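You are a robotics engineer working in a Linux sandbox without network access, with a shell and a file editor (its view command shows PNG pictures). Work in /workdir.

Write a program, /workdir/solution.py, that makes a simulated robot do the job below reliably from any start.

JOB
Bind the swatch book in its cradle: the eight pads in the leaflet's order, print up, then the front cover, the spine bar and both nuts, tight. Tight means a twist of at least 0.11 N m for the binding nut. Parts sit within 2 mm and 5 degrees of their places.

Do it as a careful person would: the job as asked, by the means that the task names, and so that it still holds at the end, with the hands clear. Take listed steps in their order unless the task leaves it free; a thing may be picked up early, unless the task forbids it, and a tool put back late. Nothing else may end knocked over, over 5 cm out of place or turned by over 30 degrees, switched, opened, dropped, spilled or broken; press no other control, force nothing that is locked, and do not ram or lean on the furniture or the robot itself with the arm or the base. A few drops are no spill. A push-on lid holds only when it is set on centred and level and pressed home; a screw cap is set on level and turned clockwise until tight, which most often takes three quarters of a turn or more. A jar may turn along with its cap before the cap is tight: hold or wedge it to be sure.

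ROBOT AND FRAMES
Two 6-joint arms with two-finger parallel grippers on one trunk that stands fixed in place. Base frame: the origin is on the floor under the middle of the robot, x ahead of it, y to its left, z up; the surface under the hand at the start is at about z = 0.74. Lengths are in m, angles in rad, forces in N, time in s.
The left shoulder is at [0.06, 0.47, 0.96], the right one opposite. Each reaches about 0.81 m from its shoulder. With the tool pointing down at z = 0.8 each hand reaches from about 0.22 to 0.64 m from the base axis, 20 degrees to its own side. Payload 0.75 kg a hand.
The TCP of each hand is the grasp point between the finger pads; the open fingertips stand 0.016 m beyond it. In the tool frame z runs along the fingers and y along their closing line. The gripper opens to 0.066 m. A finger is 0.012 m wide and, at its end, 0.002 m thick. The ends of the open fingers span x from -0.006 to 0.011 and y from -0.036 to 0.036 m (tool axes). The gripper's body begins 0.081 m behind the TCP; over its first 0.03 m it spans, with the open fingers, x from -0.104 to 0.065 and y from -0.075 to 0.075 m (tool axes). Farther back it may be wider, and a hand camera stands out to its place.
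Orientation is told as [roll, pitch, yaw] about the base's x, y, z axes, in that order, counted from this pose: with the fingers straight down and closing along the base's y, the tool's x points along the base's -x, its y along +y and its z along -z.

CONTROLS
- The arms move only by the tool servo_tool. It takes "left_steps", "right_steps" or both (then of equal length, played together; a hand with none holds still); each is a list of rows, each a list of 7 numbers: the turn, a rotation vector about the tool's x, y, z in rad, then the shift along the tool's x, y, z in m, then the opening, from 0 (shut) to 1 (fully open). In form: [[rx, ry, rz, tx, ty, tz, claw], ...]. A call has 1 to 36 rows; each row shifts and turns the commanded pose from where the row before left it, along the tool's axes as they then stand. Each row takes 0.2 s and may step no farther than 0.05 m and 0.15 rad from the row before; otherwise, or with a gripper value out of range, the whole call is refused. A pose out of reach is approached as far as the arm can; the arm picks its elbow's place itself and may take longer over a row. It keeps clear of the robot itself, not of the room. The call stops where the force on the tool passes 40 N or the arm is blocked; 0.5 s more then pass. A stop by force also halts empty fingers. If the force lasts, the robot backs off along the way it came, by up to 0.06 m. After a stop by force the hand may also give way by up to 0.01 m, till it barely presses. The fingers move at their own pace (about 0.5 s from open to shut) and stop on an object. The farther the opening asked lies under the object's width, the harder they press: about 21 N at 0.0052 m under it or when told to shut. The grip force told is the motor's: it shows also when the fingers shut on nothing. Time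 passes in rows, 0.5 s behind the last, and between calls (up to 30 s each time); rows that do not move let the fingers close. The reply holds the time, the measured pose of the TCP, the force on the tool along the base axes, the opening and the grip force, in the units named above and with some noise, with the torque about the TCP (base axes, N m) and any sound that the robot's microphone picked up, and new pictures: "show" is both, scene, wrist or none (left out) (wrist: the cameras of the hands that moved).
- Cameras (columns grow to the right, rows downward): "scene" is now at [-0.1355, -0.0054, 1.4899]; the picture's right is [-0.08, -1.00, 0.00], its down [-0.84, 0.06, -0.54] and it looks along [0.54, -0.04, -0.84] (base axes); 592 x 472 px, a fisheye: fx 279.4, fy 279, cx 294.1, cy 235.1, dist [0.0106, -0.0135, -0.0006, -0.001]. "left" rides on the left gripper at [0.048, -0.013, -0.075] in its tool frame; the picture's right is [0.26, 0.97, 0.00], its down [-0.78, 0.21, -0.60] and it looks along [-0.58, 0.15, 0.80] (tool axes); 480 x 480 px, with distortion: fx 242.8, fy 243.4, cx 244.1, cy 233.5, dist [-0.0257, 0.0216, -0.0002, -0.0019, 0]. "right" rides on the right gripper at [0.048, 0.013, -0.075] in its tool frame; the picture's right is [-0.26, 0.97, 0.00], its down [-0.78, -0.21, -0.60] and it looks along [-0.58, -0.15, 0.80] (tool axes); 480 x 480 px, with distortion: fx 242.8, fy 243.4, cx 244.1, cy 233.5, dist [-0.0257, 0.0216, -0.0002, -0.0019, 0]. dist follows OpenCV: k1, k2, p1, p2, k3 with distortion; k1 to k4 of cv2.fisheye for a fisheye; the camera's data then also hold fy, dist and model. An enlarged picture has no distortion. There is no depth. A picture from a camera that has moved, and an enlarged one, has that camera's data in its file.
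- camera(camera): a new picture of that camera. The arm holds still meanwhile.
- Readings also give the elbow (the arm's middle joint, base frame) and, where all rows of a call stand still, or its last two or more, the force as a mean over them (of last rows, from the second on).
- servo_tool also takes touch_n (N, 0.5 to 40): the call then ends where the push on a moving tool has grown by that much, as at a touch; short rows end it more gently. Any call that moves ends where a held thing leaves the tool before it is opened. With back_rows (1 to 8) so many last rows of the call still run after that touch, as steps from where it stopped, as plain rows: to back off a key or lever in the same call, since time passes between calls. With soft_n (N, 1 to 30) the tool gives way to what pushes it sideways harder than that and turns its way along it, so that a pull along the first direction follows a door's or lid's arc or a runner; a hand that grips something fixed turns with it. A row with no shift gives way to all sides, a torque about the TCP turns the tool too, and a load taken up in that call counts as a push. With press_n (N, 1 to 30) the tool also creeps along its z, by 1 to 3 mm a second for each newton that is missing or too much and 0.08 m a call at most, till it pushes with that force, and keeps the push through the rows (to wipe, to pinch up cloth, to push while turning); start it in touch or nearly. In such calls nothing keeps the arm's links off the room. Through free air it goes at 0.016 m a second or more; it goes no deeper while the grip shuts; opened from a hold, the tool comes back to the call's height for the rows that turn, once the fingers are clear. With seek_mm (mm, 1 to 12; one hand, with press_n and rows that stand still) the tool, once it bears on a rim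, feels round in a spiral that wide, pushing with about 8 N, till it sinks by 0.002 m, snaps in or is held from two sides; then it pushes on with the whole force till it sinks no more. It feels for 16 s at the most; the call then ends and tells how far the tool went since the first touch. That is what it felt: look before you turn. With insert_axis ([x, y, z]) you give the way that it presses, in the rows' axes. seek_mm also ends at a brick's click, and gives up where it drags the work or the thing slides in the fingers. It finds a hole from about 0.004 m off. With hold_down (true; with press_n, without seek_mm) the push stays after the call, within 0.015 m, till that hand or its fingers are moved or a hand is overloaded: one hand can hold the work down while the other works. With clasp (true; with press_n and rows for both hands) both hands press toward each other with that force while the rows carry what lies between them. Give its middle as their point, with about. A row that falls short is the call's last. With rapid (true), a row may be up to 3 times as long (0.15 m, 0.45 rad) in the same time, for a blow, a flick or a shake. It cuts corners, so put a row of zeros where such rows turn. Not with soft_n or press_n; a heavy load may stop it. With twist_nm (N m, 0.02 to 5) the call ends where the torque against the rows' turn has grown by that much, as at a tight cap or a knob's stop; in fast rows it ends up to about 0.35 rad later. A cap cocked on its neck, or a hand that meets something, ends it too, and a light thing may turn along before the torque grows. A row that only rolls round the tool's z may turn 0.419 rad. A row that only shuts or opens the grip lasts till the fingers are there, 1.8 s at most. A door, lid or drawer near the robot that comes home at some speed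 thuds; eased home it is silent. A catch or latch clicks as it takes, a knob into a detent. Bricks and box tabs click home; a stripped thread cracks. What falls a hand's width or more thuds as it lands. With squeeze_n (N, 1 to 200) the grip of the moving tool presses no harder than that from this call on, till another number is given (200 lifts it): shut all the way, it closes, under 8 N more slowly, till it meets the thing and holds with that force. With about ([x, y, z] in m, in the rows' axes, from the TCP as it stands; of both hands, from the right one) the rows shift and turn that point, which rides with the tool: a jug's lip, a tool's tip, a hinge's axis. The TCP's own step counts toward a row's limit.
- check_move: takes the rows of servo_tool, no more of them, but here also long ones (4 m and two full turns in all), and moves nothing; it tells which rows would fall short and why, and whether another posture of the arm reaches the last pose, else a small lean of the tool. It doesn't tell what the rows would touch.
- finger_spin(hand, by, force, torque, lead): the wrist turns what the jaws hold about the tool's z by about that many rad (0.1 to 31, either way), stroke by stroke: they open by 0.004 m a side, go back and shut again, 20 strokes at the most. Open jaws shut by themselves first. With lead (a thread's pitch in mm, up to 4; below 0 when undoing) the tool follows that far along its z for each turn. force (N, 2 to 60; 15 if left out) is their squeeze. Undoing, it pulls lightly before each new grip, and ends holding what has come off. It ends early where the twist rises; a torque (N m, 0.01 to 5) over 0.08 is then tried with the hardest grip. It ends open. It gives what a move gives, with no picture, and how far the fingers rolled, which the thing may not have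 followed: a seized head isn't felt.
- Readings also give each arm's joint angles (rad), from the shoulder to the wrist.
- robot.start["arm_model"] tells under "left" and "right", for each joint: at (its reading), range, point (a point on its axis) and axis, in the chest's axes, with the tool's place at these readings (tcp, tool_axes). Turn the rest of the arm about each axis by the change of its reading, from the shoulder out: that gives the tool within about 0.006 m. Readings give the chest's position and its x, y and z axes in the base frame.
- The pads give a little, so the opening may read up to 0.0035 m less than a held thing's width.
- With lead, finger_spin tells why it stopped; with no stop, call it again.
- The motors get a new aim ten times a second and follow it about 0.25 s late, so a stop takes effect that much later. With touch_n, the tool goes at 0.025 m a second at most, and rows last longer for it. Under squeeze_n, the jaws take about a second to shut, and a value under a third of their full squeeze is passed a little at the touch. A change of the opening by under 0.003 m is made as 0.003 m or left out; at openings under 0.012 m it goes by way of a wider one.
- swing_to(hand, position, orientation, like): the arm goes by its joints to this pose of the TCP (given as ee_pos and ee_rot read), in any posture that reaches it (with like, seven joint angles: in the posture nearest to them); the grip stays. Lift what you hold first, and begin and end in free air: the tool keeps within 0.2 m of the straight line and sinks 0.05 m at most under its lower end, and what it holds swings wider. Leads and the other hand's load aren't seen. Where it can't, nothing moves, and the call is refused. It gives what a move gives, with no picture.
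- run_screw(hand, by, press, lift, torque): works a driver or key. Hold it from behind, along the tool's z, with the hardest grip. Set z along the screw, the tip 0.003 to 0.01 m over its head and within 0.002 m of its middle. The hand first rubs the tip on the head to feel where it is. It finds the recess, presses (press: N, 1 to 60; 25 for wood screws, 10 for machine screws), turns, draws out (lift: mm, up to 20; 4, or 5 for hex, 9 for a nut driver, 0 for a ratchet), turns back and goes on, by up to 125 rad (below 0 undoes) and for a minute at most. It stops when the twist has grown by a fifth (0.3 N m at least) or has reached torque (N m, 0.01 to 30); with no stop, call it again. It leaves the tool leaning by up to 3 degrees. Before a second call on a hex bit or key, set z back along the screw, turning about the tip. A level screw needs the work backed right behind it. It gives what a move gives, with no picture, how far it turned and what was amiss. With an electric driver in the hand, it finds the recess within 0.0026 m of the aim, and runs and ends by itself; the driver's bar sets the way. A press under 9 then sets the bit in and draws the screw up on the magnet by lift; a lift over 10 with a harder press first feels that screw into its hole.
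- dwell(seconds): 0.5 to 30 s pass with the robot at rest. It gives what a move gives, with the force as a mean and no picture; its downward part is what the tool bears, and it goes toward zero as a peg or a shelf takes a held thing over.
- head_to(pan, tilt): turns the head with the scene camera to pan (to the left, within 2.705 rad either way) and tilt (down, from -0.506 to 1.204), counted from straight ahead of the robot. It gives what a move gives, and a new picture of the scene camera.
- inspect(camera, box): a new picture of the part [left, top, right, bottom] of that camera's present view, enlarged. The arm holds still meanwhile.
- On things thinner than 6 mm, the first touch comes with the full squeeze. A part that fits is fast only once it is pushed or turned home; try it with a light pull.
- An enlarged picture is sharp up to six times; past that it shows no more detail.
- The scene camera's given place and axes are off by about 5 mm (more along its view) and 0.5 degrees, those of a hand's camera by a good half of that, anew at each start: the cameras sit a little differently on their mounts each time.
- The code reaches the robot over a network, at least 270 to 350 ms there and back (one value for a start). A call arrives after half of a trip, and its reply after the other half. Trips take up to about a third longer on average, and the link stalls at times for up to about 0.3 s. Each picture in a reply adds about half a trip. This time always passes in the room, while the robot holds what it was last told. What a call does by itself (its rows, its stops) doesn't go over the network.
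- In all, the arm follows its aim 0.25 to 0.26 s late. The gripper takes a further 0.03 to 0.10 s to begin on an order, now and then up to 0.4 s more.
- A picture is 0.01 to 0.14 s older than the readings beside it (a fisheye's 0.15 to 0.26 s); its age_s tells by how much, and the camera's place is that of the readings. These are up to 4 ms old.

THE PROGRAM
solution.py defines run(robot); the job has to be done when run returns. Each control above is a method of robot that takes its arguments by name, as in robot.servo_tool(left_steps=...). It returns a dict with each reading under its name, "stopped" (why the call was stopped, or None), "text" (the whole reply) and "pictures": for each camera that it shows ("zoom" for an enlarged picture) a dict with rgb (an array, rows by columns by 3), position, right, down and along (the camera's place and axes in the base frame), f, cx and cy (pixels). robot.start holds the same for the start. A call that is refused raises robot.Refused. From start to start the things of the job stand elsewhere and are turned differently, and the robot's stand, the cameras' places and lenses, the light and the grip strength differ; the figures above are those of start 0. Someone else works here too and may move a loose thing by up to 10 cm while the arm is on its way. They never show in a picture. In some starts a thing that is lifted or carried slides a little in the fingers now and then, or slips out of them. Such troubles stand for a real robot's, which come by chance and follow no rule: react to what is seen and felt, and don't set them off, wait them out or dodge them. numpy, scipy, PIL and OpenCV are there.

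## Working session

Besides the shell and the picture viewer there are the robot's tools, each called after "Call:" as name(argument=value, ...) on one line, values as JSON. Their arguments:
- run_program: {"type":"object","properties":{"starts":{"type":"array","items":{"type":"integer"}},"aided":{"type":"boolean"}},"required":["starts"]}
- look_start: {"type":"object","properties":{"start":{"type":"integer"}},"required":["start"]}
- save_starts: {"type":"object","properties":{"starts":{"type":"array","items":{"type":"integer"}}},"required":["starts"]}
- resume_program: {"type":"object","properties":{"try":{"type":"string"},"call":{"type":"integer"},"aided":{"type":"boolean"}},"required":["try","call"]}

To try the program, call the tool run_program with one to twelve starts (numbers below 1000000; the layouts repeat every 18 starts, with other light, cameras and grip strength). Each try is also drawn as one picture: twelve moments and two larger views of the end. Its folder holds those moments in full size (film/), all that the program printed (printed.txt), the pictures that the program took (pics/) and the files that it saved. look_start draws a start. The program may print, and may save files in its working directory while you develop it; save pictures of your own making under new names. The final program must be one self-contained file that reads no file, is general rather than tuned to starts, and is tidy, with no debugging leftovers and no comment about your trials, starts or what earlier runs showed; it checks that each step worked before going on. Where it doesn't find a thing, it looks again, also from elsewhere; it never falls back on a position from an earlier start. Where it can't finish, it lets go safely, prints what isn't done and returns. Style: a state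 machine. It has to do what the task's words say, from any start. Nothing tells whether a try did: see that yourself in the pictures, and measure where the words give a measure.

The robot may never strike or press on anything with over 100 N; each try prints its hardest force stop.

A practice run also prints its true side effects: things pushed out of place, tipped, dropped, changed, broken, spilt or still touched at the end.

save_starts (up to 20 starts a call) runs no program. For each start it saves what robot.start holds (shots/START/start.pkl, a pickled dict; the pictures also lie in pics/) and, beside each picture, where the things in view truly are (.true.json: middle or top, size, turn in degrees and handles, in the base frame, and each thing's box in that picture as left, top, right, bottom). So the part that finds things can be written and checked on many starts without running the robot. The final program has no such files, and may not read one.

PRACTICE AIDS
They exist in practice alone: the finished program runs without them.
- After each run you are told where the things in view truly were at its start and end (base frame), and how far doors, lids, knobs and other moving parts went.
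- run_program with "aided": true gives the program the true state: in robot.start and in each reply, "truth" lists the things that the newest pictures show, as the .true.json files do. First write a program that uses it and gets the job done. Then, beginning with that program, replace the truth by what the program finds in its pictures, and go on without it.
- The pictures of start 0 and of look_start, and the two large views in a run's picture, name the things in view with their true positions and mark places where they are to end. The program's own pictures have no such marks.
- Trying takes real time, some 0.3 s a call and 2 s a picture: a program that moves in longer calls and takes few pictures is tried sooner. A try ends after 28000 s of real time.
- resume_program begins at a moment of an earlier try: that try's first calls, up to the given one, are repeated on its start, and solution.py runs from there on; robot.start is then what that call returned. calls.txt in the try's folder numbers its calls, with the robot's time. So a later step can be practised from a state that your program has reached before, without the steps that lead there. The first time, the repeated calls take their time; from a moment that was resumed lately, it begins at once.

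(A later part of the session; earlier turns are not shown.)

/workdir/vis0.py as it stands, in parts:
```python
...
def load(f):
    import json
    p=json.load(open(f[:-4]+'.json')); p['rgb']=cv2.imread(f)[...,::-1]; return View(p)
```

Call:
run_program(starts=[9])

```text
start 9: the program ran to its end; ended at 209 s after 181 calls; force stops 0; side effects: none; picture: runs/008_start9/film.png
truly, at the start (base frame, m): purple swatch pad middle [0.49, -0.215, 0.76], turned -98.0 degrees; blue swatch pad middle [0.416, 0.187, 0.76], turned -89.0 degrees; green swatch pad middle [0.584, 0.191, 0.76], turned -89.0 degrees; yellow swatch pad middle [0.324, -0.19, 0.76], turned -98.0 degrees; orange swatch pad middle [0.332, 0.185, 0.76], turned -89.0 degrees; red swatch pad middle [0.573, -0.227, 0.76], turned -98.0 degrees; pink swatch pad middle [0.5, 0.189, 0.76], turned -89.0 degrees; white swatch pad middle [0.407, -0.203, 0.76], turned -98.0 degrees; front cover middle [0.314, 0.007, 0.759], turned -105.0 degrees; spine bar middle [0.397, -0.015, 0.759], turned -105.0 degrees; binding nut middle [0.387, -0.334, 0.746], turned 117.0 degrees; binding nut middle [0.503, -0.373, 0.746], turned 95.0 degrees; cover rest middle [0.353, -0.003, 0.749], turned -105.0 degrees; pad rest middle [0.458, 0.188, 0.749], turned -89.0 degrees; back cover middle [0.518, -0.01, 0.791], turned -90.0 degrees; pad rest middle [0.449, -0.209, 0.749], turned -98.0 degrees
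truly, at the end (base frame, m): purple swatch pad middle [0.49, -0.215, 0.76], turned -98.0 degrees; blue swatch pad middle [0.416, 0.187, 0.76], turned -89.0 degrees; green swatch pad middle [0.584, 0.191, 0.76], turned -89.0 degrees; yellow swatch pad middle [0.324, -0.19, 0.76], turned -98.0 degrees; orange swatch pad middle [0.332, 0.185, 0.76], turned -89.0 degrees; red swatch pad middle [0.573, -0.227, 0.76], turned -98.0 degrees; pink swatch pad middle [0.5, 0.189, 0.76], turned -89.0 degrees; white swatch pad middle [0.407, -0.203, 0.76], turned -98.0 degrees; front cover middle [0.314, 0.007, 0.759], turned -105.0 degrees; spine bar middle [0.397, -0.015, 0.759], turned -105.0 degrees; binding nut middle [0.387, -0.334, 0.746], turned 117.0 degrees; binding nut middle [0.503, -0.373, 0.746], turned 95.0 degrees; back cover middle [0.518, -0.01, 0.791], turned -90.0 degrees; cover rest middle [0.353, -0.003, 0.749], turned -105.0 degrees; pad rest middle [0.458, 0.188, 0.749], turned -89.0 degrees; leaflet middle [0.747, 0.016, 0.873], turned -90.0 degrees
```

```bash
cd /workdir && cat > an6.py <<'EOF'
import sys; exec(open('lib0.py').read())
np.set_printoptions(precision=1,suppress=True,linewidth=220,floatmode='fixed')
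L=pickle.load(open(sys.argv[1],'rb')); q0=L[0][2]
for tag,t,qc,q,qr,P,F,M in L:
    print('%-7s'%tag,'%6.1f'%t,'c',' '.join('%6.1f'%x for x in (qc-q0)*1e3),' q',' '.join('%6.1f'%x for x in (q-q0)*1e3),' r',' '.join('%4.0f'%x for x in (qr-q0)*1e3))
EOF
python3 an6.py runs/008_start9/log.pkl
```

```text
start      1.7 c    0.0    0.0    0.0    0.0    0.0    0.0  q   -2.4    8.5   14.0  -12.8    8.9   -0.8  r   -2   10   12  -13    9   -1
dwell      3.3 c    0.0    0.0    0.0    0.0    0.0    0.0  q   -2.6   13.5    5.3  -11.8   11.3    0.4  r   -2   12    9  -11    9    1
dwell      4.8 c    0.0    0.0    0.0    0.0    0.0    0.0  q   -2.0   12.7    6.4  -12.8    8.8    1.2  r   -2   12    7  -11    9    1
dwell      6.4 c    0.0    0.0    0.0    0.0    0.0    0.0  q   -2.0   13.2    5.4  -11.8    8.8    0.9  r   -2   12    7  -11    7    1
dwell      8.0 c    0.0    0.0    0.0    0.0    0.0    0.0  q   -0.8   11.8    7.8  -12.8    5.6    1.9  r   -2   14    5  -11    7    1
dwell      9.6 c    0.0    0.0    0.0    0.0    0.0    0.0  q   -0.7   12.1    7.2  -12.9    5.7    2.2  r   -2   14    5  -11    7    1
dwell     11.2 c    0.0    0.0    0.0    0.0    0.0    0.0  q   -0.6   12.9    5.8  -13.1    6.2    2.6  r   -2   14    4  -11    7    1
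zero      12.2 c    0.0    0.0    0.0    0.0    0.0    0.0  q   -0.6   13.7    4.6  -13.3    6.6    2.9  r   -2   14    4  -11    7    1
zero      13.3 c    0.0    0.0    0.0    0.0    0.0    0.0  q   -0.4   14.0    4.0  -13.4    6.7    3.2  r   -2   14    4  -11    7    1
zero      14.4 c    0.0    0.0    0.0    0.0    0.0    0.0  q   -0.3   14.3    3.4  -13.5    6.9    3.5  r   -2   16    4  -11    7    1
zero      15.4 c    0.0    0.0    0.0    0.0    0.0    0.0  q   -0.9   13.9    4.9  -11.0    5.4    1.3  r   -2   16    4  -11    7    1
zero      16.5 c    0.0    0.0    0.0    0.0    0.0    0.0  q   -1.1   14.8    3.3  -11.1    6.2    1.6  r   -2   16    4  -11    7    1
zero      17.6 c    0.0    0.0    0.0    0.0    0.0    0.0  q   -0.9   15.1    2.7  -11.2    6.3    1.9  r   -2   16    2  -11    7    1
zero      18.6 c    0.0    0.0    0.0    0.0    0.0    0.0  q   -0.9   15.2    2.8  -11.2    6.1    1.7  r   -2   16    2  -11    7    1
zero      19.7 c    0.0    0.0    0.0    0.0    0.0    0.0  q   -0.8   15.5    2.3  -11.3    6.3    2.0  r   -2   16    2  -11    7    1
zero      20.8 c    0.0    0.0    0.0    0.0    0.0    0.0  q   -0.8   15.6    2.4  -11.2    6.1    1.9  r   -2   16    2  -11    6    1
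zero      21.9 c    0.0    0.0    0.0    0.0    0.0    0.0  q   -0.6   16.0    2.0  -11.3    6.0    2.0  r   -2   17    2  -11    6    1
plain0    23.0 c    0.7    0.0    0.0    0.0    0.0    0.0  q   -0.4   15.0    3.9  -11.6    4.0    3.5  r   -2   17    2  -11    6    3
plain0    24.1 c    1.4    0.0    0.0    0.0    0.0    0.0  q   -0.6   18.7   -2.7  -12.3    6.7    3.4  r   -0   17    2  -11    4    3
plain0    25.1 c    2.1    0.0    0.0    0.0    0.0    0.0  q   -0.4   17.9   -0.4  -12.0    5.2    4.4  r   -0   17    2  -11    4    3
plain0    26.2 c    2.8    0.0    0.0    0.0    0.0    0.0  q   -0.1   17.9   -0.0  -11.9    4.7    4.4  r   -0   17    2  -11    4    3
plain0    27.3 c    3.5    0.0    0.0    0.0    0.0    0.0  q    2.1   18.3   -1.4  -12.3    5.4    5.3  r    2   17    2  -11    4    3
plain0    28.4 c    4.2    0.0    0.0    0.0    0.0    0.0  q    2.0   18.6    1.3   -7.3    1.2    2.9  r    2   17    5   -8   -1    1
plain0    29.5 c    4.9    0.0    0.0    0.0    0.0    0.0  q    2.3   17.7    4.3   -6.7   -0.8    1.8  r    2   17    5   -6   -1    1
plain0    30.6 c    5.6    0.0    0.0    0.0    0.0    0.0  q    2.5   17.7    4.7   -6.7   -1.2    1.8  r    2   17    5   -6   -1    1
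plain0    31.6 c    6.3    0.0    0.0    0.0    0.0    0.0  q    4.2   16.9    8.9   -6.1   -5.0    1.2  r    4   17    7   -6   -3    1
plain0    32.7 c    7.0    0.0    0.0    0.0    0.0    0.0  q    4.1   17.4    8.2   -5.6   -3.9    1.0  r    4   17    7   -6   -3    1
plain0    33.8 c    7.7    0.0    0.0    0.0    0.0    0.0  q    4.3   17.4    8.6   -5.6   -4.3    1.0  r    5   17    9   -6   -3    1
plain0    34.9 c    8.4    0.0    0.0    0.0    0.0    0.0  q    4.9   17.9    7.3   -8.1   -3.1    3.1  r    5   17    9   -6   -3    1
plain0    36.0 c    9.1    0.0    0.0    0.0    0.0    0.0  q    8.6   17.9    7.2   -8.0   -2.9    2.9  r    9   17    9   -6   -5    1
plain0    37.1 c    9.8    0.0    0.0    0.0    0.0    0.0  q    8.7   18.5    6.1   -7.8   -1.8    4.7  r    9   17    9   -6   -5    3
kick0     38.4 c   10.5    0.0    0.0    0.0    0.0    0.0  q    8.5   19.2    3.7   -5.8    4.4    2.7  r    9   17    7   -6    2    3
kick0     39.6 c   11.2    0.0    0.0    0.0    0.0    0.0  q    9.8   16.3    8.7   -3.7    0.4    4.1  r   11   17    5   -4    2    6
kick0     40.9 c   11.9    0.0    0.0    0.0    0.0    0.0  q    9.8   16.2    9.0   -3.9    0.1    1.7  r   11   17    7   -4    2    3
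kick0     42.1 c   12.6    0.0    0.0    0.0    0.0    0.0  q    9.8   18.1    0.7   -3.7    7.4   -0.1  r   11   19   -0   -4    7   -1
kick0     43.5 c   13.3    0.0    0.0    0.0    0.0    0.0  q    9.6   20.4   -2.0   -3.3    8.6    1.4  r   11   19   -0   -4    6    3
kick0     44.8 c   14.0    0.0    0.0    0.0    0.0    0.0  q   12.6   19.8   -0.0   -5.1    2.8    5.6  r   12   19   -0   -4    2    6
kick0     46.1 c   14.7    0.0    0.0    0.0    0.0    0.0  q   12.6   18.3    4.4   -5.5   -1.9    5.2  r   12   21    2   -4   -1    5
kick0     47.4 c   15.4    0.0    0.0    0.0    0.0    0.0  q   13.4   20.1    4.3   -4.4    0.1    6.1  r   14   21    5   -4   -1    6
kick0     48.7 c   16.1    0.0    0.0    0.0    0.0    0.0  q   14.1   20.7    4.6   -5.8    0.7    6.9  r   14   21    7   -4   -1    6
kick0     50.0 c   16.8    0.0    0.0    0.0    0.0    0.0  q   14.3   20.2    4.4   -4.7   -0.6    2.9  r   14   21    4   -6    0    5
kick0     51.3 c   17.5    0.0    0.0    0.0    0.0    0.0  q   15.6   21.8    1.0   -3.7    1.5    1.8  r   16   21    2   -4    0    1
kick0     52.6 c   18.2    0.0    0.0    0.0    0.0    0.0  q   16.2   21.4    1.0   -5.5    5.6    5.9  r   18   21    2   -6    4    6
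kick0     53.9 c   18.9    0.0    0.0    0.0    0.0    0.0  q   17.4   20.6    1.6   -4.6    3.0    1.7  r   18   23   -0   -6    4    3
kick0     55.2 c   19.6    0.0    0.0    0.0    0.0    0.0  q   18.6   21.9   -2.3   -5.5    4.9    5.0  r   19   23   -2   -6    4    6
plain5    56.3 c   19.6    0.0    0.0    0.0    0.0    1.5  q   18.7   22.2   -2.9   -5.6    5.1    5.4  r   19   21   -2   -6    4    6
plain5    57.4 c   19.6    0.0    0.0    0.0    0.0    3.0  q   18.7   22.2   -2.9   -5.6    5.1    5.4  r   19   21   -2   -4    4    6
plain5    58.5 c   19.6    0.0    0.0    0.0    0.0    4.5  q   18.3   22.1   -2.2   -3.3    4.0    3.6  r   19   23   -2   -4    4    6
plain5    59.6 c   19.6    0.0    0.0    0.0    0.0    6.0  q   18.5   21.2   -0.5   -3.5    2.3    3.5  r   19   23   -2   -4    4    6
plain5    60.6 c   19.6    0.0    0.0    0.0    0.0    7.5  q   18.6   21.4   -1.3   -3.7    2.7    4.0  r   19   23   -2   -4    4    6
plain5    61.7 c   19.6    0.0    0.0    0.0    0.0    9.0  q   18.8   21.7   -1.9   -3.9    2.8    4.3  r   19   23   -3   -4    4    6
plain5    62.8 c   19.6    0.0    0.0    0.0    0.0   10.5  q   19.7   21.3   -1.1   -8.5    2.3   20.1  r   21   23   -2   -9    4   22
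plain5    63.9 c   19.6    0.0    0.0    0.0    0.0   12.0  q   19.9   21.5   -1.9   -8.7    2.7   20.6  r   21   23   -3   -9    4   22
plain5    64.9 c   19.6    0.0    0.0    0.0    0.0   13.5  q   20.0   21.9   -3.0   -8.9    3.4   19.5  r   21   23   -3   -9    4   22
plain5    66.0 c   19.6    0.0    0.0    0.0    0.0   15.0  q   19.9   22.1   -4.1   -9.1    4.2   20.0  r   21   23   -3   -9    4   22
plain5    67.1 c   19.6    0.0    0.0    0.0    0.0   16.5  q   19.8   21.2   -2.6   -6.4    3.7   18.3  r   21   23   -5   -8    4   20
plain5    68.2 c   19.6    0.0    0.0    0.0    0.0   18.0  q   20.1   21.1   -2.4   -6.9    2.6   18.7  r   21   23   -5   -8    4   20
plain5    69.3 c   19.6    0.0    0.0    0.0    0.0   19.5  q   20.1   21.0   -2.6   -7.0    2.8   18.8  r   21   23   -5   -8    4   20
plain5    70.4 c   19.6    0.0    0.0    0.0    0.0   21.0  q   20.2   21.4   -3.2   -7.1    3.0   19.1  r   21   23   -5   -8    4   20
kick5     71.6 c   19.6    0.0    0.0    0.0    0.0   22.5  q   20.4   23.1   -5.8   -9.6   -1.1   30.6  r   21   23   -7  -11    0   31
kick5     72.9 c   19.6    0.0    0.0    0.0    0.0   24.0  q   21.0   24.1   -1.7   -8.3   -1.4   29.7  r   21   24   -0   -8   -3   29
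kick5     74.1 c   19.6    0.0    0.0    0.0    0.0   25.5  q   20.4   23.0    0.4   -7.5    3.0   31.6  r   21   23    2   -8    2   31
kick5     75.4 c   19.6    0.0    0.0    0.0    0.0   27.0  q   20.3   23.0   -0.9   -7.3    5.1   32.1  r   21   23   -2   -8    6   33
kick5     76.7 c   19.6    0.0    0.0    0.0    0.0   28.5  q   20.7   23.3   -4.1   -6.2    6.6   31.6  r   21   23   -3   -4    6   31
kick5     78.0 c   19.6    0.0    0.0    0.0    0.0   30.0  q   20.5   23.1   -6.1   -7.6    2.4   35.4  r   21   24   -7   -8    4   36
kick5     79.5 c   19.6    0.0    0.0    0.0    0.0   31.5  q   20.5   23.0   -7.2  -10.6    7.6   40.9  r   21   24   -9   -9    7   41
kick5     80.7 c   19.6    0.0    0.0    0.0    0.0   33.0  q   20.5   22.6   -6.9  -10.6    7.8   39.4  r   21   24   -9   -9    9   40
kick5     82.0 c   19.6    0.0    0.0    0.0    0.0   34.5  q   20.7   22.8  -10.1  -10.0    8.5   40.6  r   21   24  -12  -11   11   43
kick5     83.2 c   19.6    0.0    0.0    0.0    0.0   36.0  q   20.8   25.3  -16.9   -9.2   11.3   40.7  r   21   26  -16   -9   11   41
kick5     84.5 c   19.6    0.0    0.0    0.0    0.0   37.5  q   21.0   24.7   -4.2   -8.9   -1.1   46.2  r   21   26   -5   -9    0   47
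kick5     85.9 c   19.6    0.0    0.0    0.0    0.0   39.0  q   21.2   25.2   -6.0   -9.8    2.9   50.7  r   21   26   -5   -8    2   48
kick5     87.2 c   19.6    0.0    0.0    0.0    0.0   40.5  q   20.8   23.9   -8.7   -8.4    6.3   53.2  r   21   26  -10   -8    7   54
kick5     88.6 c   19.6    0.0    0.0    0.0    0.0   42.0  q   20.8   25.3  -11.3   -7.7    9.3   51.8  r   21   26  -12   -8    9   54
plain4    89.6 c   19.6    0.0    0.0    0.0    1.5   42.0  q   20.9   24.9  -10.1   -7.5    4.2   51.4  r   21   26  -12   -8    4   52
plain4    90.7 c   19.6    0.0    0.0    0.0    3.0   42.0  q   21.1   25.0   -9.5   -8.4    1.6   51.6  r   21   26  -10   -8    2   52
plain4    91.8 c   19.6    0.0    0.0    0.0    4.5   42.0  q   21.2   25.7  -10.1   -7.8   11.3   51.6  r   21   26  -10   -8   13   50
plain4    92.8 c   19.6    0.0    0.0    0.0    6.0   42.0  q   21.3   25.4   -9.5   -6.9   10.4   48.6  r   21   26  -10   -8   13   48
plain4    93.9 c   19.6    0.0    0.0    0.0    7.5   42.0  q   20.8   27.2  -12.5   -6.2   13.5   48.5  r   21   26  -10   -8   13   48
plain4    95.0 c   19.6    0.0    0.0    0.0    9.0   42.0  q   20.9   26.8  -11.5   -6.0   12.9   48.2  r   21   26  -10   -8   13   48
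plain4    96.0 c   19.6    0.0    0.0    0.0   10.5   42.0  q   20.9   27.0  -11.2   -5.9   12.5   47.9  r   21   26  -10   -8   13   48
plain4    97.2 c   19.6    0.0    0.0    0.0   12.0   42.0  q   21.1   26.2  -10.5   -9.6   18.7   54.2  r   21   26   -9   -9   18   54
plain4    98.3 c   19.6    0.0    0.0    0.0   13.5   42.0  q   21.2   25.9   -9.5   -9.4   18.1   53.9  r   21   26   -9   -9   18   54
plain4    99.3 c   19.6    0.0    0.0    0.0   15.0   42.0  q   21.2   26.0   -9.4   -9.4   17.9   53.7  r   21   26   -9   -9   18   54
plain4   100.4 c   19.6    0.0    0.0    0.0   16.5   42.0  q   21.2   25.4   -7.8   -9.1   17.1   53.1  r   21   26   -9   -9   18   54
plain4   101.5 c   19.6    0.0    0.0    0.0   18.0   42.0  q   21.4   25.4   -2.1   -6.0   15.3   45.8  r   21   26   -3   -6   16   47
plain4   102.6 c   19.6    0.0    0.0    0.0   19.5   42.0  q   21.7   24.2   -0.3   -4.4   17.5   43.5  r   21   26   -3   -4   20   45
plain4   103.7 c   19.6    0.0    0.0    0.0   21.0   42.0  q   21.3   25.2   -1.9   -3.4   20.0   42.9  r   21   26   -3   -4   20   45
kick4    104.9 c   19.6    0.0    0.0    0.0   22.5   42.0  q   21.7   24.4   -7.2   -8.4   29.5   54.6  r   21   24   -7   -8   30   54
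kick4    106.3 c   19.6    0.0    0.0    0.0   24.0   42.0  q   21.7   24.9   -7.8   -8.3   26.1   50.4  r   21   26   -9   -8   27   50
kick4    107.5 c   19.6    0.0    0.0    0.0   25.5   42.0  q   21.8   25.2   -8.4   -8.9   25.4   51.0  r   21   26   -9   -8   25   52
kick4    108.8 c   19.6    0.0    0.0    0.0   27.0   42.0  q   21.7   25.7   -9.1   -8.4   26.5   50.7  r   21   26   -9   -8   25   52
kick4    110.1 c   19.6    0.0    0.0    0.0   28.5   42.0  q   21.9   25.8  -10.0   -9.5   35.2   47.9  r   21   26   -9   -8   34   47
kick4    111.3 c   19.6    0.0    0.0    0.0   30.0   42.0  q   21.6   25.9  -19.1  -10.3   45.3   54.2  r   21   26  -17  -11   44   55
kick4    112.6 c   19.6    0.0    0.0    0.0   31.5   42.0  q   21.9   26.6  -21.3  -11.4   41.5   52.2  r   21   26  -19  -11   41   52
kick4    113.9 c   19.6    0.0    0.0    0.0   33.0   42.0  q   22.0   25.8  -17.4  -10.9   41.9   53.9  r   23   26  -17  -11   41   54
kick4    115.1 c   19.6    0.0    0.0    0.0   34.5   42.0  q   21.9   26.3  -10.6  -11.4   38.0   52.3  r   23   26  -10  -11   37   52
kick4    116.4 c   19.6    0.0    0.0    0.0   36.0   42.0  q   21.9   27.2   -9.9  -10.5   37.8   49.5  r   23   28   -9  -11   37   50
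kick4    117.7 c   19.6    0.0    0.0    0.0   37.5   42.0  q   21.8   27.3    1.0   -6.5   34.2   44.8  r   23   28   -0   -8   34   47
kick4    118.9 c   19.6    0.0    0.0    0.0   39.0   42.0  q   22.1   26.7    1.9   -5.0   36.4   44.3  r   23   28    2   -4   35   45
kick4    120.2 c   19.6    0.0    0.0    0.0   40.5   42.0  q   21.5   26.0   -1.2   -5.9   39.9   46.1  r   23   28   -3   -6   41   48
kick4    121.5 c   19.6    0.0    0.0    0.0   42.0   42.0  q   22.3   25.6    1.8   -6.7   41.0   49.4  r   23   28   -0   -8   42   50
plain1   122.6 c   19.6    2.0    0.0    0.0   42.0   42.0  q   22.3   26.3    4.7   -7.7   38.8   48.1  r   23   28    4   -8   39   48
plain1   123.6 c   19.6    4.0    0.0    0.0   42.0   42.0  q   22.6   26.0    5.9   -8.8   38.0   47.7  r   23   26    5   -8   37   47
plain1   124.8 c   19.6    6.0    0.0    0.0   42.0   42.0  q   22.7   25.5    6.6   -8.8   37.9   47.7  r   23   26    5   -8   37   47
plain1   125.9 c   19.6    8.0    0.0    0.0   42.0   42.0  q   22.5   25.4    6.9   -6.4   37.2   47.0  r   23   26    5   -6   39   47
plain1   127.0 c   19.6   10.0    0.0    0.0   42.0   42.0  q   22.2   28.4   -6.6   -8.2   47.9   52.8  r   23   28   -5   -8   46   52
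plain1   128.1 c   19.6   12.0    0.0    0.0   42.0   42.0  q   22.2   29.2   -7.9   -8.3   48.2   53.1  r   23   30   -7   -8   48   54
plain1   129.1 c   19.6   14.0    0.0    0.0   42.0   42.0  q   22.5   29.2   -7.6   -9.3   46.1   53.6  r   23   30   -7   -8   46   52
plain1   130.2 c   19.6   16.0    0.0    0.0   42.0   42.0  q   22.7   28.2   -4.0   -8.7   41.6   52.1  r   23   30   -7   -8   44   52
plain1   131.4 c   19.6   18.0    0.0    0.0   42.0   42.0  q   22.6   33.8   -2.8   -8.3   42.5   47.3  r   23   33   -2   -8   42   47
plain1   132.5 c   19.6   20.0    0.0    0.0   42.0   42.0  q   22.7   41.9   -8.8   -9.6   49.5   51.5  r   23   42   -7   -8   48   48
plain1   133.5 c   19.6   22.0    0.0    0.0   42.0   42.0  q   22.7   42.9   -9.9   -9.7   49.7   51.6  r   23   42   -7   -8   48   50
plain1   134.6 c   19.6   24.0    0.0    0.0   42.0   42.0  q   22.4   42.8   -5.8   -8.7   42.3   47.1  r   23   44   -5   -8   42   47
plain1   135.7 c   19.6   26.0    0.0    0.0   42.0   42.0  q   22.5   42.7   -4.6   -8.4   41.3   46.5  r   23   44   -3   -8   41   47
plain1   136.8 c   19.6   28.0    0.0    0.0   42.0   42.0  q   22.3   44.6   -3.2   -7.4   40.8   44.4  r   23   45   -3   -8   42   45
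plain1   137.9 c   19.6   30.0    0.0    0.0   42.0   42.0  q   22.1   53.6  -17.0   -9.2   55.9   53.0  r   23   52  -12   -8   51   52
plain1   139.0 c   19.6   32.0    0.0    0.0   42.0   42.0  q   22.1   52.5  -14.2   -8.3   51.0   51.6  r   23   52  -14   -8   51   52
plain1   140.1 c   19.6   34.0    0.0    0.0   42.0   42.0  q   22.5   52.3  -12.8   -8.6   48.9   51.4  r   23   52  -14   -8   49   50
plain1   141.2 c   19.6   36.0    0.0    0.0   42.0   42.0  q   22.3   54.5  -11.8   -7.9   46.7   46.0  r   23   54   -9   -8   44   47
plain1   142.2 c   19.6   38.0    0.0    0.0   42.0   42.0  q   22.3   54.9  -11.3   -7.7   45.9   45.4  r   23   54   -9   -8   44   45
plain1   143.3 c   19.6   40.0    0.0    0.0   42.0   42.0  q   22.4   62.3  -11.2   -7.8   49.7   48.4  r   23   64  -14   -8   51   50
plain1   144.4 c   19.6   38.0    0.0    0.0   42.0   42.0  q   22.0   64.1  -14.4   -7.2   52.9   48.5  r   23   64  -16   -8   53   50
plain1   145.6 c   19.6   36.0    0.0    0.0   42.0   42.0  q   22.7   64.1  -15.6   -9.9   53.3   52.8  r   23   64  -16   -8   53   52
plain1   146.6 c   19.6   34.0    0.0    0.0   42.0   42.0  q   22.4   63.7  -14.2   -8.8   50.1   49.7  r   23   64  -16   -8   51   50
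plain1   147.7 c   19.6   32.0    0.0    0.0   42.0   42.0  q   22.4   63.8  -14.1   -8.7   49.9   49.6  r   23   64  -16   -8   51   50
plain1   148.8 c   19.6   30.0    0.0    0.0   42.0   42.0  q   22.3   63.5  -13.5   -8.6   49.8   49.3  r   23   64  -16   -8   51   50
plain1   149.9 c   19.6   28.0    0.0    0.0   42.0   42.0  q   22.5   64.6  -16.5  -11.6   55.8   52.2  r   23   64  -16   -9   54   52
plain1   151.0 c   19.6   26.0    0.0    0.0   42.0   42.0  q   22.4   64.9  -17.6  -10.5   54.8   50.1  r   23   64  -16   -9   53   50
plain1   152.1 c   19.6   24.0    0.0    0.0   42.0   42.0  q   22.8   63.0  -14.4  -11.2   51.8   50.1  r   23   64  -16   -9   53   50
plain1   153.1 c   19.6   22.0    0.0    0.0   42.0   42.0  q   22.4   63.2  -14.9  -10.2   54.1   49.5  r   23   64  -16   -9   53   50
plain1   154.2 c   19.6   20.0    0.0    0.0   42.0   42.0  q   22.3   64.1  -19.7  -11.2   57.4   51.8  r   23   63  -17   -9   56   50
plain1   155.3 c   19.6   18.0    0.0    0.0   42.0   42.0  q   22.2   62.9  -17.6  -12.9   48.4   53.4  r   23   63  -17  -11   49   54
plain1   156.3 c   19.6   16.0    0.0    0.0   42.0   42.0  q   22.0   63.6  -19.4  -12.1   51.2   53.5  r   23   63  -17  -11   49   54
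plain1   157.4 c   19.6   14.0    0.0    0.0   42.0   42.0  q   22.3   62.4  -18.7  -12.7   55.1   54.4  r   23   63  -17  -11   54   54
plain1   158.4 c   19.6   12.0    0.0    0.0   42.0   42.0  q   22.1   61.9  -17.0  -12.0   51.5   49.0  r   23   61  -16  -11   51   48
plain1   159.5 c   19.6   10.0    0.0    0.0   42.0   42.0  q   22.2   61.2  -16.5  -12.1   51.7   49.3  r   23   61  -14  -11   49   48
plain1   160.6 c   19.6    8.0    0.0    0.0   42.0   42.0  q   22.3   60.9  -17.8  -13.1   52.0   50.5  r   23   59  -16  -11   51   48
plain1   161.7 c   19.6    6.0    0.0    0.0   42.0   42.0  q   21.7   59.7  -18.3  -12.3   55.3   52.1  r   23   59  -16  -11   53   52
plain1   162.7 c   19.6    4.0    0.0    0.0   42.0   42.0  q   22.1   53.0  -12.1  -11.2   49.5   50.1  r   23   54  -14  -11   51   52
plain1   163.8 c   19.6    2.0    0.0    0.0   42.0   42.0  q   22.2   51.6  -14.8  -11.4   52.6   50.6  r   23   52  -16  -11   51   52
plain1   165.0 c   19.6    0.0    0.0    0.0   42.0   42.0  q   22.2   51.3  -15.2  -11.6   53.2   51.0  r   23   52  -14  -11   51   52
plain2   166.1 c   19.6    0.0    2.0    0.0   42.0   42.0  q   22.2   49.3  -13.4  -10.7   50.7   50.6  r   23   51  -14  -11   51   52
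plain2   167.2 c   19.6    0.0    4.0    0.0   42.0   42.0  q   22.5   49.1  -12.1  -11.8   49.7   50.0  r   23   49  -12  -11   51   50
plain2   168.2 c   19.6    0.0    6.0    0.0   42.0   42.0  q   22.1   45.0   -0.2  -11.3   44.6   46.6  r   23   47   -3  -11   46   48
plain2   169.3 c   19.6    0.0    8.0    0.0   42.0   42.0  q   22.1   44.1    1.0  -11.2   44.4   46.5  r   23   47   -3  -11   46   47
plain2   170.4 c   19.6    0.0   10.0    0.0   42.0   42.0  q   21.9   44.6   -0.9   -9.5   49.2   46.2  r   23   45   -2  -11   49   48
plain2   171.4 c   19.6    0.0   12.0    0.0   42.0   42.0  q   21.9   45.0   -2.7   -9.9   50.3   47.1  r   23   45   -3  -11   49   48
plain2   172.5 c   19.6    0.0   14.0    0.0   42.0   42.0  q   22.0   44.4   -2.2  -10.0   50.4   47.3  r   23   45   -3  -11   49   48
plain2   173.6 c   19.6    0.0   16.0    0.0   42.0   42.0  q   21.8   43.4    6.7   -9.7   44.7   44.9  r   23   45    4  -11   46   47
plain2   174.6 c   19.6    0.0   18.0    0.0   42.0   42.0  q   21.9   42.8    7.3   -9.6   44.5   44.9  r   23   44    5  -11   46   47
plain2   175.8 c   19.6    0.0   20.0    0.0   42.0   42.0  q   22.0   42.2    7.9   -9.7   44.6   45.1  r   23   44    5  -11   46   47
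plain2   176.9 c   19.6    0.0   22.0    0.0   42.0   42.0  q   22.2   43.8   11.9  -10.5   46.3   45.1  r   23   44   12   -9   46   45
plain2   178.0 c   19.6    0.0   24.0    0.0   42.0   42.0  q   22.2   42.3   15.6  -10.0   44.4   51.3  r   23   44   16   -9   46   50
plain2   179.0 c   19.6    0.0   26.0    0.0   42.0   42.0  q   22.4   42.0   15.2  -10.8   46.4   50.7  r   23   42   16   -9   46   50
plain2   180.1 c   19.6    0.0   28.0    0.0   42.0   42.0  q   22.6   42.0   14.3  -11.1   47.2   51.4  r   23   42   16   -9   46   50
plain2   181.2 c   19.6    0.0   30.0    0.0   42.0   42.0  q   22.4   41.6   14.7  -11.1   47.2   51.3  r   23   42   16   -9   46   50
plain2   182.4 c   19.6    0.0   32.0    0.0   42.0   42.0  q   22.2   38.9   31.7   -9.1   40.0   46.1  r   23   42   30   -9   42   47
plain2   183.4 c   19.6    0.0   34.0    0.0   42.0   42.0  q   22.4   40.1   27.8  -10.5   46.0   46.8  r   23   40   28   -9   44   47
plain2   184.5 c   19.6    0.0   36.0    0.0   42.0   42.0  q   22.5   39.4   28.8   -8.5   44.8   45.5  r   23   40   28   -8   46   47
plain2   185.6 c   19.6    0.0   38.0    0.0   42.0   42.0  q   22.3   39.6   30.0   -8.1   46.0   44.6  r   23   40   30   -8   46   47
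plain2   186.6 c   19.6    0.0   40.0    0.0   42.0   42.0  q   22.1   39.1   30.4   -8.1   46.2   44.6  r   23   40   32   -8   46   47
plain2   187.7 c   19.6    0.0   38.0    0.0   42.0   42.0  q   22.2   38.4   30.9   -8.1   46.2   44.8  r   23   38   32   -8   46   47
plain2   188.8 c   19.6    0.0   36.0    0.0   42.0   42.0  q   22.0   37.9   31.7   -8.7   46.9   45.7  r   23   38   32   -8   48   45
plain2   189.9 c   19.6    0.0   34.0    0.0   42.0   42.0  q   22.3   36.8   32.0   -9.7   48.4   46.1  r   23   38   32   -8   49   45
plain2   191.0 c   19.6    0.0   32.0    0.0   42.0   42.0  q   22.3   35.6   26.3   -9.0   51.8   50.5  r   23   37   25   -8   53   50
plain2   192.1 c   19.6    0.0   30.0    0.0   42.0   42.0  q   22.2   36.2   23.7   -9.5   53.5   51.6  r   23   37   25   -8   53   50
plain2   193.1 c   19.6    0.0   28.0    0.0   42.0   42.0  q   22.6   35.8   19.9  -13.3   53.3   51.5  r   23   37   19  -13   53   52
plain2   194.3 c   19.6    0.0   26.0    0.0   42.0   42.0  q   21.6   37.4    6.5  -13.5   60.2   54.5  r   23   37    9  -13   58   55
plain2   195.4 c   19.6    0.0   24.0    0.0   42.0   42.0  q   22.1   36.2    7.9  -14.5   58.0   55.2  r   23   37    9  -13   56   55
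plain2   196.5 c   19.6    0.0   22.0    0.0   42.0   42.0  q   21.7   35.7    8.5  -12.5   57.1   53.6  r   23   35    9  -13   56   55
plain2   197.5 c   19.6    0.0   20.0    0.0   42.0   42.0  q   21.9   36.2    5.2  -13.4   59.6   54.0  r   23   35    9  -13   56   55
plain2   198.6 c   19.6    0.0   18.0    0.0   42.0   42.0  q   22.2   35.2   10.2   -4.7   49.0   43.3  r   23   37    9   -4   49   45
plain2   199.7 c   19.6    0.0   16.0    0.0   42.0   42.0  q   22.3   34.7   10.8   -4.7   48.8   43.3  r   23   35   11   -4   49   45
plain2   200.8 c   19.6    0.0   14.0    0.0   42.0   42.0  q   22.2   34.7    9.6   -5.0   49.8   43.8  r   23   35   11   -4   49   45
plain2   201.8 c   19.6    0.0   12.0    0.0   42.0   42.0  q   21.7   34.4    6.8   -7.2   45.5   45.7  r   23   35    7   -8   44   47
plain2   202.9 c   19.6    0.0   10.0    0.0   42.0   42.0  q   22.2   31.3   12.4   -8.1   40.4   46.9  r   23   35    7   -8   44   48
plain2   204.0 c   19.6    0.0    8.0    0.0   42.0   42.0  q   22.1   33.5    6.8   -9.5   47.0   47.7  r   23   33    9   -8   46   48
plain2   205.1 c   19.6    0.0    6.0    0.0   42.0   42.0  q   22.4   32.0    6.3   -8.8   46.9   46.8  r   23   33    5   -8   48   47
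plain2   206.2 c   19.6    0.0    4.0    0.0   42.0   42.0  q   22.4   30.6   -1.6   -7.4   50.8   48.7  r   23   33   -5   -8   53   50
plain2   207.2 c   19.6    0.0    2.0    0.0   42.0   42.0  q   22.5   32.2   -6.0   -8.2   54.1   46.4  r   23   33   -7   -8   53   47
plain2   208.4 c   19.6    0.0    0.0    0.0   42.0   42.0  q   21.8   30.9   -4.5   -7.1   51.6   45.1  r   23   33   -7   -8   53   47
```

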